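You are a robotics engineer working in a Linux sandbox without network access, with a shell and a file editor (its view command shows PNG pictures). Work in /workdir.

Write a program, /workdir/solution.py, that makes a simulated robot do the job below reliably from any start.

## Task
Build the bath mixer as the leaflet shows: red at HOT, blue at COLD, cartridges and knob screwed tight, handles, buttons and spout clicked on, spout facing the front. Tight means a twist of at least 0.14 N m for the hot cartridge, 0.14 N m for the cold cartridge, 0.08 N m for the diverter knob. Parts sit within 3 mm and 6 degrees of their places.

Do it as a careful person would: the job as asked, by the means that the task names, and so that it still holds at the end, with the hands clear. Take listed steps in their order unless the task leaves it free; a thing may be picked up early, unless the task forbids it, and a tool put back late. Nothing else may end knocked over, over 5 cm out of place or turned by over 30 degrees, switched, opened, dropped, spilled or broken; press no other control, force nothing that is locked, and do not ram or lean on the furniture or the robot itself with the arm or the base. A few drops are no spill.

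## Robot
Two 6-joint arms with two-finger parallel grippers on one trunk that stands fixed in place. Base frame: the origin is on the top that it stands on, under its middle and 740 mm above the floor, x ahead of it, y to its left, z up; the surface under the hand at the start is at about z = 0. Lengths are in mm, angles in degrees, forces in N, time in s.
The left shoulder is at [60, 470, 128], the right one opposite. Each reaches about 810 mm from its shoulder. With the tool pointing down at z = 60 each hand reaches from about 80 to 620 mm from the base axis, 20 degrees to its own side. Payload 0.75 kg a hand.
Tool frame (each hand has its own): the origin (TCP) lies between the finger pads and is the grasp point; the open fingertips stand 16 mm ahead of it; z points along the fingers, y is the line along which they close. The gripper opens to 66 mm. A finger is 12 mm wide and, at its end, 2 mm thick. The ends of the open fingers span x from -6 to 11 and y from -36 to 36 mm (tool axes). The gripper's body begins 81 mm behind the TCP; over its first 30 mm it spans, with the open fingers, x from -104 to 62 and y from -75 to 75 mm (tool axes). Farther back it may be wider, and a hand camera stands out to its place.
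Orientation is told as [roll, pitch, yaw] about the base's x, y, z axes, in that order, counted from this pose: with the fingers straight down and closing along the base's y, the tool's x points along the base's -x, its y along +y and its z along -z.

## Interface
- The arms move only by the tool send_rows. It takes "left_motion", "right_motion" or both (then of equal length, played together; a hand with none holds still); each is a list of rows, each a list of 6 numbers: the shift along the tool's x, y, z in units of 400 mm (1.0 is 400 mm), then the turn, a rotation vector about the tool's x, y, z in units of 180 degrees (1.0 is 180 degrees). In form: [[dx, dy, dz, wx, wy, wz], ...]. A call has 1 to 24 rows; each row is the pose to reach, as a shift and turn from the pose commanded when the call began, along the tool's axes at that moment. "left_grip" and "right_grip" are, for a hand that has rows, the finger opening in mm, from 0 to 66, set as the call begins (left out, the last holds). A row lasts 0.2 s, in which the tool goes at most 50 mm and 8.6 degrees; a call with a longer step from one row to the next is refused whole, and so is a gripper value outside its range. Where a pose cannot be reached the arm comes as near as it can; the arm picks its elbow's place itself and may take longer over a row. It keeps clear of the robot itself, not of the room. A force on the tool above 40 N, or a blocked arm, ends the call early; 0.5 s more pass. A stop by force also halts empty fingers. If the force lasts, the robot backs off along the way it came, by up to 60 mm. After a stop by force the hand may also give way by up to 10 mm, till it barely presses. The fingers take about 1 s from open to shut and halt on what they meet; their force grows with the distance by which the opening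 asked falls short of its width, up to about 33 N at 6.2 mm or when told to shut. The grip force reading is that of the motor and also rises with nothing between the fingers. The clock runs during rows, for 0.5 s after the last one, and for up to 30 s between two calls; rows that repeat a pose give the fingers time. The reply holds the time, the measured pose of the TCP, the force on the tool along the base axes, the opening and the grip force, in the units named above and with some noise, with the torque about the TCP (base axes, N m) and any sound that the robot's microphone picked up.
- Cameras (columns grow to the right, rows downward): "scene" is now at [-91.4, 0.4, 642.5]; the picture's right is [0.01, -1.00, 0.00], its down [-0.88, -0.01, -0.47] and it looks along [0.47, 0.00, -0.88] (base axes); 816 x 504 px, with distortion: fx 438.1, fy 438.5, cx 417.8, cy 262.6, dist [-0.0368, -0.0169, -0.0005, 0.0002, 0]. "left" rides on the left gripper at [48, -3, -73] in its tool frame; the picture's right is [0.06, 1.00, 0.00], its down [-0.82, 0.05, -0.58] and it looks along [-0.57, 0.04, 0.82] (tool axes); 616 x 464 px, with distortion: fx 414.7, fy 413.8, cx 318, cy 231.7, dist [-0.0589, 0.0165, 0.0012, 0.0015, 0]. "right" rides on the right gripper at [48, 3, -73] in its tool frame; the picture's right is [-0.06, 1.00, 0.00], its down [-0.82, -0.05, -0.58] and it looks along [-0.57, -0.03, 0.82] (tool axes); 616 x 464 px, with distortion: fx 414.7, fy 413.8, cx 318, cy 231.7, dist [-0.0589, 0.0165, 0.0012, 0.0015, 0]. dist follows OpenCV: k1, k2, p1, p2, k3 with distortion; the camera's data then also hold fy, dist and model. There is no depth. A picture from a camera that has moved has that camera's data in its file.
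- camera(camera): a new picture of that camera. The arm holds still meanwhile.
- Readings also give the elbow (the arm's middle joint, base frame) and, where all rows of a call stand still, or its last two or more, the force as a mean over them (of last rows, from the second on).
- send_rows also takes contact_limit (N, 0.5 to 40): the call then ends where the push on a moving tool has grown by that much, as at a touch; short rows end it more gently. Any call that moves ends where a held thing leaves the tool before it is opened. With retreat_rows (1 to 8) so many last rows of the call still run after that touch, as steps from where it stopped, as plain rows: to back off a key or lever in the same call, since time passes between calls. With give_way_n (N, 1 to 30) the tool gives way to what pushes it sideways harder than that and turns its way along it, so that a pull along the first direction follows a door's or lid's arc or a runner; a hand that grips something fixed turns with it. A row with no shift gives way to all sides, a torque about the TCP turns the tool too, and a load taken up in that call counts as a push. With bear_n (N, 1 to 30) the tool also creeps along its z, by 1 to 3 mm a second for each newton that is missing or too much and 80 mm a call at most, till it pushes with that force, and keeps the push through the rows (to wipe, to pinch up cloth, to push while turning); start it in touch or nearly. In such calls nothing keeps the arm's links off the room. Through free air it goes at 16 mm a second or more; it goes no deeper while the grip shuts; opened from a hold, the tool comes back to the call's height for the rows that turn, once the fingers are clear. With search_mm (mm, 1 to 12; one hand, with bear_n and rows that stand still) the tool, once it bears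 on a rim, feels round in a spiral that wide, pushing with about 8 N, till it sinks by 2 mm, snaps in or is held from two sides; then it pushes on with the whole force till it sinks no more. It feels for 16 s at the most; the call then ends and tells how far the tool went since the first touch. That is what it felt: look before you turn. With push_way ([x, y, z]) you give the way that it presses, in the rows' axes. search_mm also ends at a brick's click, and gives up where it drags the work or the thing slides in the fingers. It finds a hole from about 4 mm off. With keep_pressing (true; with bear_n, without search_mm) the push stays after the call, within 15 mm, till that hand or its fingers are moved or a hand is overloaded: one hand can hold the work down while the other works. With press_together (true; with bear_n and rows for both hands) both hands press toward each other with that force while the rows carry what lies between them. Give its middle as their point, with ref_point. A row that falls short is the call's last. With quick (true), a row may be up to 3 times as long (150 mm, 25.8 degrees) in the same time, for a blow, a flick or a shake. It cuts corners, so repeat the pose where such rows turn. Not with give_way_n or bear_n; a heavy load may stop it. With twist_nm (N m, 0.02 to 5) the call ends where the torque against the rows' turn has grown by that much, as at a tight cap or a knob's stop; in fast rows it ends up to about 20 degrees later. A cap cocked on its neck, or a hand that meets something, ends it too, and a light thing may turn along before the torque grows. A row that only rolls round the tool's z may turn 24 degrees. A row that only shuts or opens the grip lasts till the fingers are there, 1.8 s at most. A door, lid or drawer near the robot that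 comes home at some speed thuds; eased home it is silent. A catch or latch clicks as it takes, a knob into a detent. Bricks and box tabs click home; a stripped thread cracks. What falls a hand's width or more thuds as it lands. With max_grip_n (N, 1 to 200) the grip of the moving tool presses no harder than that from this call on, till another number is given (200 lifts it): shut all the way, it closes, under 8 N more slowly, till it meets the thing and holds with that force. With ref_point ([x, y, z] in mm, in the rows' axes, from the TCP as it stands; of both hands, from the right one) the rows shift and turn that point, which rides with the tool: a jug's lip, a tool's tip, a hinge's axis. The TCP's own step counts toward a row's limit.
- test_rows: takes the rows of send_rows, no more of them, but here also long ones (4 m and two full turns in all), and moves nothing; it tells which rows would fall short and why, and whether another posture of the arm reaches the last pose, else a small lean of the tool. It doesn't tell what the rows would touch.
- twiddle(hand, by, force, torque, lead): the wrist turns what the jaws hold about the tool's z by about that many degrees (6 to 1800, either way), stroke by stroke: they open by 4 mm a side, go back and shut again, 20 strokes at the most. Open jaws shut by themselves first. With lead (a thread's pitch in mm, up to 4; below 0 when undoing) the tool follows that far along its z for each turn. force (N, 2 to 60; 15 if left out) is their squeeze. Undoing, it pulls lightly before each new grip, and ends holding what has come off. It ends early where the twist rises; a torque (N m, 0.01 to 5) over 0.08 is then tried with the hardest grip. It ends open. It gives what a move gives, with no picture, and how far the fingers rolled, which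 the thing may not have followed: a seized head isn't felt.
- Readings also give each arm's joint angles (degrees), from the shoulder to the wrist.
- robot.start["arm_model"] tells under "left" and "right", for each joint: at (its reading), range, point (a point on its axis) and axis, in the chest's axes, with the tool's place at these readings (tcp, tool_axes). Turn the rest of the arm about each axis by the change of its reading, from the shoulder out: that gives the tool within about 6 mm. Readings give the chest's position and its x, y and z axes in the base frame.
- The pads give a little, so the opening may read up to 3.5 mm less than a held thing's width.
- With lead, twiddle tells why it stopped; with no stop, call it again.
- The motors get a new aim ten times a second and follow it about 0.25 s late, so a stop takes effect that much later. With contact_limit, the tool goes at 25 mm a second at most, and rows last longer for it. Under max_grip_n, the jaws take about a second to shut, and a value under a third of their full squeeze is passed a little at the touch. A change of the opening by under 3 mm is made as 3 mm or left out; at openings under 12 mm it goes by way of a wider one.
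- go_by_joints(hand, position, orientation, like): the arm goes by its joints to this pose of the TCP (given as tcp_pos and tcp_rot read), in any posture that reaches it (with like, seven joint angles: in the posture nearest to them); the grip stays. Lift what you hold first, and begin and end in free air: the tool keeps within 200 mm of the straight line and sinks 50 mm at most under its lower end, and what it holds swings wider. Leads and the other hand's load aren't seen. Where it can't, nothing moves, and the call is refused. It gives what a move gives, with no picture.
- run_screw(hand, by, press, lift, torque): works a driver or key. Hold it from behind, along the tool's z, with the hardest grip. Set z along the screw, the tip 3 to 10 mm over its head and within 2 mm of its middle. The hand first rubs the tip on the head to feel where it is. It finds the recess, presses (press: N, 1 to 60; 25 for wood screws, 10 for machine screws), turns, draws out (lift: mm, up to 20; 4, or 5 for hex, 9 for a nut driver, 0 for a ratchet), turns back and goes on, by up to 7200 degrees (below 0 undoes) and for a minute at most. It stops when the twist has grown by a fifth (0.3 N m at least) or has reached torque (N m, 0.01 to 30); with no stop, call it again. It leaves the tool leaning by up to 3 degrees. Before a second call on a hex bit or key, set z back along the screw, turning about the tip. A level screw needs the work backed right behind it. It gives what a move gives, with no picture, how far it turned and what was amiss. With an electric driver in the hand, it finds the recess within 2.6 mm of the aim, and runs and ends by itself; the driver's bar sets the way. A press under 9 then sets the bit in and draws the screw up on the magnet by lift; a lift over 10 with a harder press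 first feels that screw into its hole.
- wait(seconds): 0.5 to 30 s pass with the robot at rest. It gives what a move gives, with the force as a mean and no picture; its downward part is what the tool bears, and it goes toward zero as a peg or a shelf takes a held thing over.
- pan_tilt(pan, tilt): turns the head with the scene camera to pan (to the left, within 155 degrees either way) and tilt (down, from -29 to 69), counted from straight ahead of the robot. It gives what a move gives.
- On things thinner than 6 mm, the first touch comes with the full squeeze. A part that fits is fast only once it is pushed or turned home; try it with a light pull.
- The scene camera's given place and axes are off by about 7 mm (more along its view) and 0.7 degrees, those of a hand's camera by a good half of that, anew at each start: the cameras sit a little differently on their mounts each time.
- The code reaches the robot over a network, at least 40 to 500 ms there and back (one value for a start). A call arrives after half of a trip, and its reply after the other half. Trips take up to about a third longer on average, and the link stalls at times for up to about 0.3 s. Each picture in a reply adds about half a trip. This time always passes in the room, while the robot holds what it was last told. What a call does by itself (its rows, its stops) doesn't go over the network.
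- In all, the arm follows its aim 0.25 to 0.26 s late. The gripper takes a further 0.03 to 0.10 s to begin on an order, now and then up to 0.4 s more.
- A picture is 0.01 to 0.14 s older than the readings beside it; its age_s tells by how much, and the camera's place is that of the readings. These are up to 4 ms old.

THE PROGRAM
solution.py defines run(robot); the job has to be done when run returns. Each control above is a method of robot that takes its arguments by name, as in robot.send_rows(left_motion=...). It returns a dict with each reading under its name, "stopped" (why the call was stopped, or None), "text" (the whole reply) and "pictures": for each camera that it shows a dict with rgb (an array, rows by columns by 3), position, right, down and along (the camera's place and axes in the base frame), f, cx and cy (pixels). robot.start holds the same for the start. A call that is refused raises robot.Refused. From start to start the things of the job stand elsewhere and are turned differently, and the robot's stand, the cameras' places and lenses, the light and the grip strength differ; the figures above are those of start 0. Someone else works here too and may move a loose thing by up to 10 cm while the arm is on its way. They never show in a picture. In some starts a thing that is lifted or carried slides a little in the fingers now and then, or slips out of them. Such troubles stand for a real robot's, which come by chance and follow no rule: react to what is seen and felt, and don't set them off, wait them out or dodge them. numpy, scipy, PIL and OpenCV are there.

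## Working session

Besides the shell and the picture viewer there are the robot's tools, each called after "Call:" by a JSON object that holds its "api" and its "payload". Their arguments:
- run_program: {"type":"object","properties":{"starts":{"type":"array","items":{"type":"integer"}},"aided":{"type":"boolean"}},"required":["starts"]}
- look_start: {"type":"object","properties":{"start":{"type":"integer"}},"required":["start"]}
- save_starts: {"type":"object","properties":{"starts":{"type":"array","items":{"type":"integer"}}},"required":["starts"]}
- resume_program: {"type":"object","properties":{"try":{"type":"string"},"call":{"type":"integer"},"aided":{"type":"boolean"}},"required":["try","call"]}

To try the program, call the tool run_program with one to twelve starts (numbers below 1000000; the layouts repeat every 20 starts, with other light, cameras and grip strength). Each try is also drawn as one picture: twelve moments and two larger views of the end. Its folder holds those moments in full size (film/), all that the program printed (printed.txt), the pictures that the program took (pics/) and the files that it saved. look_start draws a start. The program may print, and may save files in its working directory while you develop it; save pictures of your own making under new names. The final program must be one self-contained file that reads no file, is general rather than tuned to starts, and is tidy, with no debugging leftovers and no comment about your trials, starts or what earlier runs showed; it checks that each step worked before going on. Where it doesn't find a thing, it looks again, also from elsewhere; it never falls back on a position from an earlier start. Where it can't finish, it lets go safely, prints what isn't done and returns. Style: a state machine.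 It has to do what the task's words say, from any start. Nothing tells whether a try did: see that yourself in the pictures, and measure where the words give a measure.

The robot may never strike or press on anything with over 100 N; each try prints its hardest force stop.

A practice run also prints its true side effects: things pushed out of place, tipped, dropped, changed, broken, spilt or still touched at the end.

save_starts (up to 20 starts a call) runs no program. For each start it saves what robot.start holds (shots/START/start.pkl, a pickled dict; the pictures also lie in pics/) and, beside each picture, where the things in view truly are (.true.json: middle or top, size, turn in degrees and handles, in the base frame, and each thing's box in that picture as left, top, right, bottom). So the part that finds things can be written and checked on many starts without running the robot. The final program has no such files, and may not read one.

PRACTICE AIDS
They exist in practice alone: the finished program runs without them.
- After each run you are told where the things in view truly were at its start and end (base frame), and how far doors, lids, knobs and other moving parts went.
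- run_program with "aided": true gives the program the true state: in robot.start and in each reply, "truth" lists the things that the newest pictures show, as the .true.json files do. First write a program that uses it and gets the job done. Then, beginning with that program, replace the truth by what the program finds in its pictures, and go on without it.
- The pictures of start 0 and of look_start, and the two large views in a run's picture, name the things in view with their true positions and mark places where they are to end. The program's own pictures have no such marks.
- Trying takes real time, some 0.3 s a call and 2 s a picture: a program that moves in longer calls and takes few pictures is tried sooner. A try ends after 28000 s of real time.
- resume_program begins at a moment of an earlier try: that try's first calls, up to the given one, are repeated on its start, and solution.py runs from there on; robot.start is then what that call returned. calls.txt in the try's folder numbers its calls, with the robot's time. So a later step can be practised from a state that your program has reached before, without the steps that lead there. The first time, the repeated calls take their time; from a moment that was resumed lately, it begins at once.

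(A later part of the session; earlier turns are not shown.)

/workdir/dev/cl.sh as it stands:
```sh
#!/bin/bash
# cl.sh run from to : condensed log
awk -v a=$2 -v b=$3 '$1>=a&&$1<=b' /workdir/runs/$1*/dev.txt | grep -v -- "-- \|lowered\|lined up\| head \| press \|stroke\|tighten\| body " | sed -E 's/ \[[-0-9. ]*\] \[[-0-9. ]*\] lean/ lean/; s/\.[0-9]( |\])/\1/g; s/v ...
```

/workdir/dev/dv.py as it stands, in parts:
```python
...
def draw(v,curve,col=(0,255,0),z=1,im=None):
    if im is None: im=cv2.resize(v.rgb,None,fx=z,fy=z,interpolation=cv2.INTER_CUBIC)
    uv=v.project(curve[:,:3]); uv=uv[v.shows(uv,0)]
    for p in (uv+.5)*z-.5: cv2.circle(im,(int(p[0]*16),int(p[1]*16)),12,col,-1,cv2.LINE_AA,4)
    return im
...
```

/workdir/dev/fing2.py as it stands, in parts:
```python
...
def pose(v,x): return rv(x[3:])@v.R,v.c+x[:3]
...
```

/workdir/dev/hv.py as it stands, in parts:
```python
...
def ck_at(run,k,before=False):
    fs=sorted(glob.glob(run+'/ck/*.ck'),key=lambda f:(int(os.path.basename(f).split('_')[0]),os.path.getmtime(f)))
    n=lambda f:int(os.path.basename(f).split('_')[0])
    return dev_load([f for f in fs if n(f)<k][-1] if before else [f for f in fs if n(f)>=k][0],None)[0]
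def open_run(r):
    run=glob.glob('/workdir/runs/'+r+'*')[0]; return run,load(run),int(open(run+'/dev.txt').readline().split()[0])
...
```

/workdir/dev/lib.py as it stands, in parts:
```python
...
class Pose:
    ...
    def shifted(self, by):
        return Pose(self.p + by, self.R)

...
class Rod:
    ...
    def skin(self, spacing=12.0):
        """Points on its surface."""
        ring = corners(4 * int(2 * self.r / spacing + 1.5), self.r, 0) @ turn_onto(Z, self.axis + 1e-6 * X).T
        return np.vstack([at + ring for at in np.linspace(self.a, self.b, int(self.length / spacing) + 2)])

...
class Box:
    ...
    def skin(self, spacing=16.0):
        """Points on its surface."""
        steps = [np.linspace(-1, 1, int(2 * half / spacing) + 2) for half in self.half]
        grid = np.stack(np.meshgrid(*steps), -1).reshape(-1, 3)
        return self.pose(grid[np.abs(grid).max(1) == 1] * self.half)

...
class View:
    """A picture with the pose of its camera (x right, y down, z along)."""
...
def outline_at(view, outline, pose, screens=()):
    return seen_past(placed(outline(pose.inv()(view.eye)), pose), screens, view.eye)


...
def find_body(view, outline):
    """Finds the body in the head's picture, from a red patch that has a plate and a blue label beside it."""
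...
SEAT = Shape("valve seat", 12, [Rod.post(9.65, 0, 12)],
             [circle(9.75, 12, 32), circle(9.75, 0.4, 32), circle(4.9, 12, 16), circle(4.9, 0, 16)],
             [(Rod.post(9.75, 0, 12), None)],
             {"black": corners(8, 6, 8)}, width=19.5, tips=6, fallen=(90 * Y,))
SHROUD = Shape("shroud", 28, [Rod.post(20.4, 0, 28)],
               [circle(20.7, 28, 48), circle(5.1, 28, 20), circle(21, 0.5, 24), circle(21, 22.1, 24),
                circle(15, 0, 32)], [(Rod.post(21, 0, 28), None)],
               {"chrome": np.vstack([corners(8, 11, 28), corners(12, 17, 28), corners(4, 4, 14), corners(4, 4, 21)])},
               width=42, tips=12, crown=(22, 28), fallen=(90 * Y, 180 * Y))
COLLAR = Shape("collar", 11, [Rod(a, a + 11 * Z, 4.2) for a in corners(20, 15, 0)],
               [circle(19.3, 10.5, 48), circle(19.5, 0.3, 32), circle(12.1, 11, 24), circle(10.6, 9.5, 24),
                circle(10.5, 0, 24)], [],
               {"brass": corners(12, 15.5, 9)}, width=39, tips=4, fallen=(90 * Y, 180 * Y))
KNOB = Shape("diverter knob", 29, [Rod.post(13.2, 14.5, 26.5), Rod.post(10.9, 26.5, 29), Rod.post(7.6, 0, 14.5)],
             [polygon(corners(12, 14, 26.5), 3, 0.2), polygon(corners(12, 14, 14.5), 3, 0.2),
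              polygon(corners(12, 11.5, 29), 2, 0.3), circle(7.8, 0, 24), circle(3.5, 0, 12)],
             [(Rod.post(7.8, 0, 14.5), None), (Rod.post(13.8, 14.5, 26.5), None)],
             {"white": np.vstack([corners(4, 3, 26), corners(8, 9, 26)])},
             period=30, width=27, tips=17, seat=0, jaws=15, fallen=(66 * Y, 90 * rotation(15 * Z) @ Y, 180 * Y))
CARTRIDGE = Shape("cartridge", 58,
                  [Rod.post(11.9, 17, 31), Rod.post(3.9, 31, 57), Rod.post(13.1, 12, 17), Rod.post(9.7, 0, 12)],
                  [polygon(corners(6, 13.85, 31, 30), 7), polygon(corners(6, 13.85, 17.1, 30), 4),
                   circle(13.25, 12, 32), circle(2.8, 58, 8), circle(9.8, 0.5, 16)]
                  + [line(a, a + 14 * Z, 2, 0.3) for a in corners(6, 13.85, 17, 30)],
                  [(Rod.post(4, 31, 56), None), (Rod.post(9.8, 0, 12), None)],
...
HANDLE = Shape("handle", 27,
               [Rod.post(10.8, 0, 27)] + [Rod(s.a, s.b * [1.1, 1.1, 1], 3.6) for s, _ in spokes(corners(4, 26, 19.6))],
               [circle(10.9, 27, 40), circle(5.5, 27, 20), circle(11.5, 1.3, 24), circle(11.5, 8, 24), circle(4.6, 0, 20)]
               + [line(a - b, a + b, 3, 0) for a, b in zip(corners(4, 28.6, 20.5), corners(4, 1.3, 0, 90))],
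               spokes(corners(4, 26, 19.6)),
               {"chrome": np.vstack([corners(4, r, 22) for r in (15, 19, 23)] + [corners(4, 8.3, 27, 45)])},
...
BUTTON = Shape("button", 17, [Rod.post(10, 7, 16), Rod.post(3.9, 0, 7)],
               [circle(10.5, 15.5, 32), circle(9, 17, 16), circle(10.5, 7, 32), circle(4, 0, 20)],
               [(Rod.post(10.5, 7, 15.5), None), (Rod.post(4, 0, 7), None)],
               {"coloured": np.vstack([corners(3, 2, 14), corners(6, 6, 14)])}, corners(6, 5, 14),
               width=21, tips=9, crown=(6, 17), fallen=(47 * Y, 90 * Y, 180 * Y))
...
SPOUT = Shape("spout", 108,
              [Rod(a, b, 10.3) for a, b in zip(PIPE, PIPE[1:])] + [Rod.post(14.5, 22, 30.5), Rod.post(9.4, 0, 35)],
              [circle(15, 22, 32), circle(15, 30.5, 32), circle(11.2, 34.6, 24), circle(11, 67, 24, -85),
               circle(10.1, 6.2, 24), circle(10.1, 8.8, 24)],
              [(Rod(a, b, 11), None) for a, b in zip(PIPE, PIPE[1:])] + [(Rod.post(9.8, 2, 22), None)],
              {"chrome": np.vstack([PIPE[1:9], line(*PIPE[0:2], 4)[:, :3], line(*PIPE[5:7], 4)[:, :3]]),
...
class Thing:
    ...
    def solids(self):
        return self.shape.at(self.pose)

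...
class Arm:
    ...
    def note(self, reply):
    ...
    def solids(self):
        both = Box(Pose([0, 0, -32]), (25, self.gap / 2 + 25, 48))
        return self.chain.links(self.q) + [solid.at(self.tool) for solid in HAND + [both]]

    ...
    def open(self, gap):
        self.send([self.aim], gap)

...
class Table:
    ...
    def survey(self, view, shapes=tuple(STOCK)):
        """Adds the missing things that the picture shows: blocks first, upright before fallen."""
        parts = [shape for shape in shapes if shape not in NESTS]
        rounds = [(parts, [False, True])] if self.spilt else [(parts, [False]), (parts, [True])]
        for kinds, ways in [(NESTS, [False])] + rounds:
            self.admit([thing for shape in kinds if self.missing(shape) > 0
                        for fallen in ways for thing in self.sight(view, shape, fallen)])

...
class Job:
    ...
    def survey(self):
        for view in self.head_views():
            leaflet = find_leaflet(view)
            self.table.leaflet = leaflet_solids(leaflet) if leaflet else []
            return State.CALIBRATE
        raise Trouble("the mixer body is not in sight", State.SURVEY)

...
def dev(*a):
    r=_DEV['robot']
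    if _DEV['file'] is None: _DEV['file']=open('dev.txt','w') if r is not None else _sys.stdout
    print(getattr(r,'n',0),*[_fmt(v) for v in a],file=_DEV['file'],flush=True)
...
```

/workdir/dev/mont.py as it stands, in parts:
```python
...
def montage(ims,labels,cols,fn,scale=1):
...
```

View /workdir/pics/a.png

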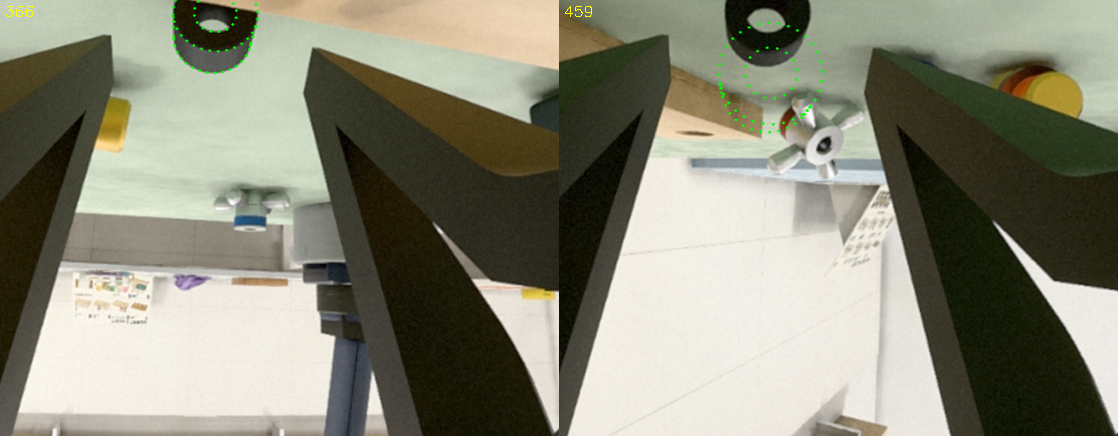

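```bash
cd /workdir/dev; ./cl.sh 037_start6 470 1480 230 | grep -v "held\|at grasp\|grip \|inserted\|check\|reply" | sed -E 's/table \[[^]]*\] blo[^ ]* blo[^ ]* spo[^ ]*/T/' | grep -B2 "PRINT.*\(no hand\|not as\|not under\|slipped\)" | cut -c1-200 | head -90
```

```text
558 seen [-0 -1 0] 1.21 0.64 0.64 0.66
558 lies 95 1.43 1:0.54 96:0.83 97:1.49
558 PRINT hot cartridge: no hand can take the part
--
838 plan left None 13 [553 261 -1] [230 120 0] lean 30 tilt 0.00 0.00
842 seen [-0 0 2] -0.01 0.87 0.71 0.00
852 PRINT hot shroud: slipped out of the hand
--
905 seen [3 -8 -3] -171 0.28 0.16 0.00
905 lies 90 0.44 1:0.48 92:1.03 178:0.45
905 PRINT cold shroud: no hand can take the part
--
918 lies 90 0.32 1:0.40 90:0.55 178:0.30
918 T col88(165,-219,T180) but77(152,-56) but71(168,-43) han58(39,95,T180) han46(172,-138,T58) shr32(291,274,T90) MISSING diverter knob
918 PRINT cold shroud: is not as it was seen
--
922 lies 90 0.32 2:0.36 89:0.58 178:0.31
922 T col88(165,-219,T180) but77(152,-56) but71(168,-43) han58(39,95,T180) han46(172,-138,T58) MISSING diverter knob shroud
922 PRINT cold shroud: is not as it was seen
--
1045 T col88(165,-219,T180) but77(152,-56) but71(168,-43) han58(39,95,T180) han34(472,-223,T90) MISSING diverter knob
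1047 T col88(165,-219,T180) but77(152,-56) but71(168,-43) han58(39,95,T180) han34(472,-223,T90) kno32(499,-188,T90) MISSING
1047 PRINT diverter knob: no hand can take the part
1051 T col88(165,-219,T180) but77(152,-56) but71(168,-43) han58(39,95,T180) han34(472,-223,T90) kno30(516,-204,T90) MISSING
1051 PRINT diverter knob: no hand can take the part
--
1119 plan right None 3 [220 -382 6] [230 -380 0] lean 35 tilt 65 0.00
1123 seen [0 2 -0] -1.30 0.52 0.02 0.00
1123 PRINT diverter knob: is not under the hand
--
1163 seen [-0 0 -0] -0.24 0.72 0.72 0.00
1250 PRINT diverter knob: mounted
1250 PRINT hot handle: no hand can take the part
--
1257 lies 58 0.13 1:0.15 44:0.16 57:0.37 90:0.35 178:0.16
1257 T col88(165,-219,T180) but77(152,-56) but71(168,-43) han58(39,95,T180) han57(569,-211,T44) MISSING
1257 PRINT hot handle: is not as it was seen
1257 PRINT hot handle: no hand can take the part
--
1265 lies 58 0.08 1:0.16 44:0.16 60:0.25 90:0.27 179:0.17
1265 T col88(165,-219,T180) but77(152,-56) but71(168,-43) han58(39,95,T180) han55(388,-286,T58) MISSING
1265 PRINT hot handle: is not as it was seen
--
1270 lies 57 0.08 1:0.09 44:0.22 58:0.20 90:0.27 179:0.09
1270 T col88(165,-219,T180) but77(152,-56) but71(168,-43) han58(39,95,T180) han36(492,-209,T90) MISSING
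1270 PRINT hot handle: is not as it was seen
1270 PRINT hot handle: no hand can take the part
1275 T col88(165,-219,T180) but77(152,-56) but71(168,-43) han58(39,95,T180) han37(-42,-527,T44) MISSING
1286 PRINT hot handle: no hand can take the part
--
1412 lies 89 0.44 0:0.28 47:0.49 59:0.80 92:0.36 179:0.33
1412 T col88(165,-219,T180) but77(152,-56) but71(168,-43) MISSING handle
1412 PRINT cold handle: is not as it was seen
--
1421 plan left None 27 [373 158 23] [443 323 23] lean 100 tilt 90 90.6
1423 seen [-2 4 -0] 2.80 0.31 0.29 0.00
1423 PRINT cold handle: is not under the hand
--
1426 lies 91 0.72 1:0.21 43:0.19 57:0.34 89:0.69 179:0.28
1426 T col88(165,-219,T180) but77(152,-56) but71(168,-43) han44(435,83,T90) MISSING
1426 PRINT cold handle: is not as it was seen
1426 PRINT cold handle: no hand can take the part
1431 T col88(165,-219,T180) but77(152,-56) but71(168,-43) han51(247,2,T58) MISSING
1431 PRINT cold handle: no hand can take the part
--
1435 T col88(165,-219,T180) but77(152,-56) but71(168,-43) MISSING handle
1437 T col88(165,-219,T180) but77(152,-56) but71(168,-43) han33(459,-89,T90) MISSING
1437 PRINT cold handle: no hand can take the part
--
1443 T col88(165,-219,T180) but77(152,-56) but71(168,-43) MISSING handle
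1445 T col88(165,-219,T180) but77(152,-56) but71(168,-43) han34(235,-18,T58) MISSING
1445 PRINT cold handle: no hand can take the part
--
1450 lies 89 0.13
1450 T col88(165,-219,T180) but77(152,-56) but71(168,-43) MISSING handle
1450 PRINT cold handle: is not as it was seen
--
1456 lies 90 0.19
1456 T col88(165,-219,T180) but77(152,-56) but71(168,-43) MISSING handle
1456 PRINT cold handle: is not as it was seen
--
1463 lies 90 0.14
1463 T col88(165,-219,T180) but77(152,-56) but71(168,-43) MISSING handle
1463 PRINT cold handle: is not as it was seen
```

```bash
cd /workdir/dev; ./cl.sh 037_start6 1275 1560 230 | grep -v "held\|at grasp\|grip \|inserted\|check\|reply\| table " | awk '$1<1425 || $1>1463' | cut -c1-130 | awk 'NR<=75'; python3 hv.py 037_start6 905,918,1123,1412,1423,1426 0.8 0,0,616,400 3
```

```text
1286 PRINT hot handle: no hand can take the part
1290 plan left None 11 [283 262 9] [230 260 0] lean 5 tilt 58 0.00
1294 seen [1 -1 1] -3 0.61 0.44 0.37
1294 lies 57 1.19 1:0.40 45:0.42 58:1.07 90:0.55 179:0.44
1296 plan left None 11 [284 260 10] [230 260 0] lean 5 tilt 57 0.00
1299 seen [-0 -0 -1] -1.29 0.74 0.74 0.00
1323 plan left hot handle 7 [230 260 0] [294 -17 110] lean 0.00 tilt 0.00 0.00
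1326 seen [-4 -2 1] 0.67 0.62 0.62 0.01
1326 lies 0.45 1.24 1:1.20 43:0.55 58:0.40 92:0.43 179:0.87
1328 plan left hot handle 7 [225 257 1] [294 -17 110] lean 0.00 tilt 0.00 0.00
1330 seen [-0 -0 -0] -0.50 0.71 0.70 0.12
1371 PRINT hot handle: mounted
1371 plan left None 18 [38 94 27] [100 109 22] lean 135 tilt 179 90.0
1377 seen [-1 -0 2] -1.28 0.73 0.68 -0.18
1377 lies 179 1.50 2:0.65 43:0.37 59:0.31 92:0.39 179:1.46
1377 plan left None 20 [37 94 30] [119 90 22] lean 135 tilt 179 90.0
1382 seen [0 0 -0] 0.22 0.73 0.59 -0.29
1408 plan left None 20 [118 90 22] [110 100 0] lean 45 tilt 90 0.00
1412 seen [6 -7 -0] -9 0.34 0.05 -0.08
1412 lies 89 0.44 0:0.28 47:0.49 59:0.80 92:0.36 179:0.33
1412 PRINT cold handle: is not as it was seen
1416 plan left None 22 [374 159 8] [436 326 7] lean 45 tilt 44 44.0
1421 seen [6 -0 1] 4 0.21 0.17 0.00
1421 lies 44 0.39 1:0.28 44:0.32 57:0.41 91:0.88 179:0.37
1421 plan left None 27 [373 158 23] [443 323 23] lean 100 tilt 90 90.6
1423 seen [-2 4 -0] 2.80 0.31 0.29 0.00
1423 PRINT cold handle: is not under the hand
1483 PRINT cold handle: no hand can take the part
1487 plan left None 22 [374 160 8] [436 326 7] lean 45 tilt 44 44.1
1492 seen [14 -4 4] -1.33 0.23 0.21 0.00
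1492 lies 44 0.44 2:0.31 43:0.51 60:0.43 92:0.97 178:0.33
1492 plan left None 18 [413 148 21] [430 320 0] lean 45 tilt 92 0.00
1495 seen [-1 -0 0] 4 0.12 0.11 0.02
1495 PRINT cold handle: is not under the hand
1499 seen [-0 3 -1] 3 0.51 0.42 0.00
1499 lies 92 0.93 3:0.61 44:0.55 59:0.80 92:0.91 180:0.56
1499 plan left None 18 [413 152 20] [430 320 0] lean 45 tilt 92 0.00
1502 seen [0 0 -2] 4 0.13 0.11 0.02
1502 PRINT cold handle: is not under the hand
1506 seen [-0 0 2] 0.07 0.56 0.45 0.00
1506 lies 93 1.01 2:0.49 44:0.56 59:0.74 92:0.87 178:0.50
1506 plan left None 18 [412 152 23] [430 320 0] lean 45 tilt 93 0.00
1509 seen [-1 -2 -0] 5 0.16 0.15 0.01
1509 PRINT cold handle: is not under the hand
1513 seen [0 -0 -0] 0.26 0.57 0.46 0.00
1513 lies 93 1.03 1:0.49 44:0.59 57:0.71 91:0.85 179:0.48
1513 plan left None 18 [412 152 22] [430 320 0] lean 45 tilt 93 0.00
1516 seen [-0 -2 -0] 5 0.16 0.15 0.01
1516 PRINT cold handle: is not under the hand
1520 seen [-0 -0 3] -0.04 0.58 0.47 0.00
1520 lies 93 1.05 1:0.54 43:0.52 58:0.74 93:0.91 179:0.53
1520 plan left None 18 [411 152 25] [430 320 0] lean 45 tilt 93 0.00
1523 seen [-0 -3 -2] 3 0.15 0.14 0.01
1523 PRINT cold handle: is not under the hand
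1527 seen [0 -3 0] -0.05 0.58 0.47 0.00
1527 lies 93 1.05 1:0.55 45:0.55 57:0.83 91:0.93 179:0.52
1527 plan left None 18 [412 149 25] [430 320 0] lean 45 tilt 93 0.00
1530 seen [-1 -0 -5] -2.69 0.14 0.12 0.01
1530 PRINT cold handle: is not under the hand
1534 seen [-0 3 -1] 1.00 0.60 0.48 0.00
1534 lies 94 1.08 3:0.55 46:0.62 58:0.83 92:0.91 179:0.51
1534 plan left None 18 [412 152 24] [430 320 0] lean 45 tilt 94 0.00
1537 seen [-0 -4 -1] 3 0.14 0.13 0.02
1537 PRINT cold handle: is not under the hand
1541 seen [-0 2 5] -0.25 0.61 0.49 0.00
1541 lies 94 1.10 1:0.53 44:0.65 58:0.68 92:0.91 179:0.47
1541 plan left None 20 [411 154 30] [430 320 0] lean 45 tilt 94 0.00
1545 seen [-2 -3 0] -0.98 0.24 0.24 0.01
1545 PRINT cold handle: is not under the hand
1549 seen [1 0 4] -4 0.35 0.04 0.00
1549 lies 94 0.39 2:0.39 45:0.32 59:0.59 91:0.65 179:0.37
1549 PRINT cold handle: is not as it was seen
1551 plan left None 11 [128 81 9] [130 80 0] lean 5 tilt 58 0.00
1555 seen [-3 1 1] -3 0.61 0.36 -0.38
1555 lies 58 1.12 0:0.47 41:0.51 58:1.07 91:0.53 179:0.39
```

View /workdir/pics/a.png

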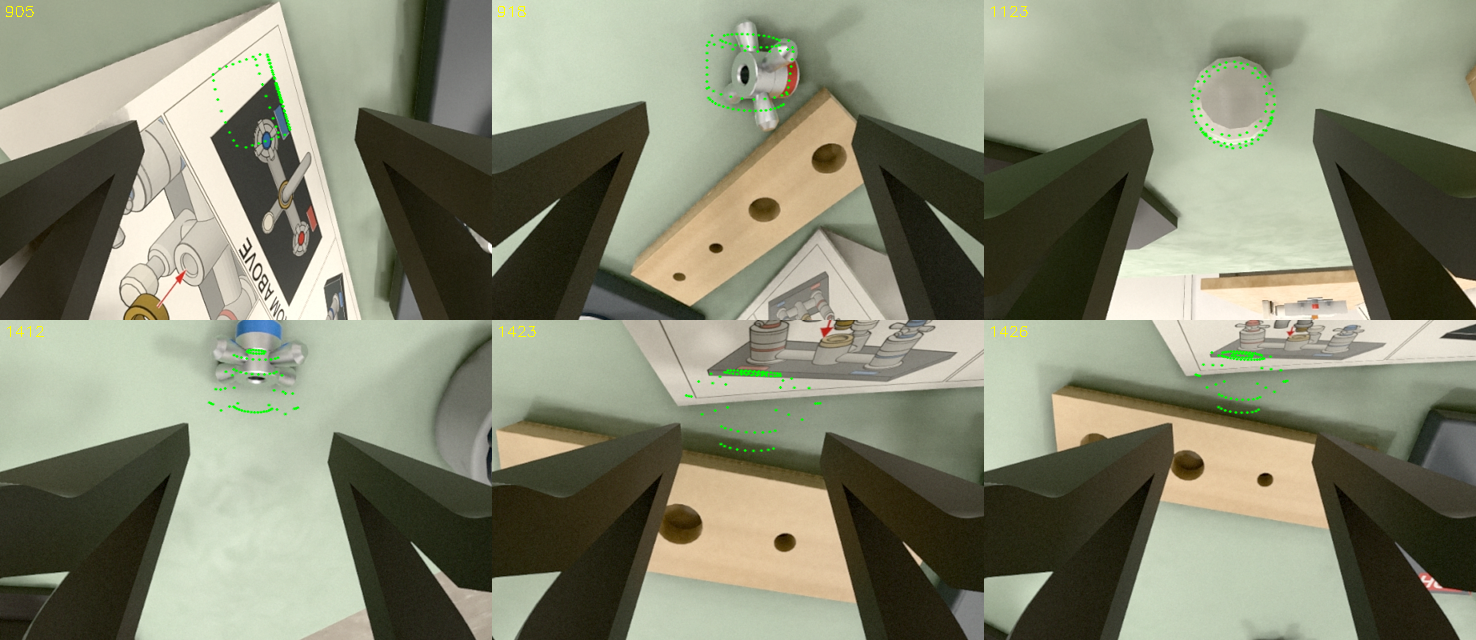

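```bash
cd /workdir/dev; export OMP_NUM_THREADS=1; cat > t38.py <<'E'
"""false sightings in head views when a shape is wrongly thought missing"""
from hv import *
import multiprocessing as mp
def head_view(L,job,k,n0):
    i=k-n0
    while 'left_tcp_pos' not in L[i][2]: i-=1
    for a in job.arms: a.note(L[i][2])
    view=View(L[k-n0][2]['pictures']['scene']); view.screens=[s for a in job.arms for s in a.solids()]
    fit=find_body(view,job.table.assembly_outline)
    if fit.support<.4: return None
    view.pose=view.pose.shifted(job.table.body.p-fit.pose.p); return view
def one(arg):
    r,k=arg; run,L,n0=open_run(r); job=ck_at(run,k+1); v=head_view(L,job,k,n0); T=job.table
    if v is None: return None
    T.spilt=True; T.refuted=[]; T.carried=[]; found=[]; keep=list(T.loose)
    for sh in (SEAT,CARTRIDGE,SHROUD,KNOB,HANDLE,BUTTON,COLLAR,SPOUT):
        T.missing=lambda s,sh=sh:(s is sh)*1; T.loose=list(keep); T.survey(v,[sh]); found+=T.loose[len(keep):]
    im=None
    for s in T.leaflet: im=draw(v,np.c_[s.skin(30),s.skin(30)],(255,0,255),im=im)
    for t in found: im=draw(v,outline_at(v,t.shape.outline,t.pose),(255,0,0),im=im)
    return r,k,v.rgb if im is None else im,' '.join('%s%d(%.0f,%.0f,T%.0f)'%(t.shape.name.split()[-1][:3],100*t.score,*t.pose.p[:2],t.pose.tilt) for t in found)
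if __name__=='__main__':
    args=[]
    for p in sys.argv[1].split(','):
      for run in sorted(glob.glob('/workdir/runs/'+p+'*')):
        ks=[int(l.split()[0]) for l in open(run+'/dev.txt') if ' head ' in l]
        args+=[(os.path.basename(run),k) for k in (ks[-1:] if len(sys.argv)<3 else [int(x) for x in sys.argv[2].split(',')])]
    res=[r for r in mp.Pool(2).map(one,args,1) if r]
    for r in res: print(r[0],r[1],r[3])
    res=[r for r in res if r[3]][:6]
    if res: montage([r[2] for r in res],[r[0][-2:]+':%d'%r[1] for r in res],2,'/workdir/pics/a.png',.95)
E
time python3 t38.py 035_; python3 t38.py 037_start6 1431,1435,1437,1445
```

```text
037_start6 1431 sea41(168,-223,T90) sea33(320,-250,T90) shr30(474,-192,T90) shr30(407,114,T90) han51(247,2,T58) han37(477,-224,T90) han32(375,159,T44) han31(555,640,T90) but44(239,-185,T47) but38(246,-37,T47) but35(244,-214,T47) but32(135,66,T90)
037_start6 1435 sea37(164,-218,T0) shr31(478,-391,T90) han69(430,-402,T58) han35(373,158,T44) but47(239,-182,T47) but42(244,-41,T47) but33(244,-214,T47)
037_start6 1437 sea46(170,-221,T90) sea43(336,54,T90) sea33(328,-250,T90) shr30(408,109,T90) han37(476,-223,T90) han33(459,-89,T90) but45(244,-215,T47) but38(246,-42,T47) but35(239,-183,T47)
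037_start6 1445 sea70(330,53,T90) sea44(161,-214,T90) sea33(319,-251,T90) shr43(319,-219,T90) han37(473,-224,T90) han34(235,-18,T58) han31(375,161,T44) han30(421,113,T90) han30(491,610,T90) but43(243,-216,T47) but38(244,-37,T47) but32(135,66,T90)multiprocessing.pool.RemoteTraceback: 
"""
Traceback (most recent call last):
  File "/workdir/dev/t38.py", line 13, in one
    r,k=arg; run,L,n0=open_run(r); job=ck_at(run,k+1); v=head_view(L,job,k,n0); T=job.table
                                       ~~~~~^^^^^^^^^
  File "/workdir/dev/hv.py", line 8, in ck_at
    return dev_load([f for f in fs if n(f)<k][-1] if before else [f for f in fs if n(f)>=k][0],None)[0]
                                                                 ~~~~~~~~~~~~~~~~~~~~~~~~~~^^^
IndexError: list index out of range
"""

The above exception was the direct cause of the following exception:

Traceback (most recent call last):
  File "/workdir/dev/t38.py", line 28, in <module>
    res=[r for r in mp.Pool(2).map(one,args,1) if r]
                    ~~~~~~~~~~~~~~^^^^^^^^^^^^
IndexError: list index out of range

real	3m39.096s
user	6m51.895s
sys	0m0.714s
```

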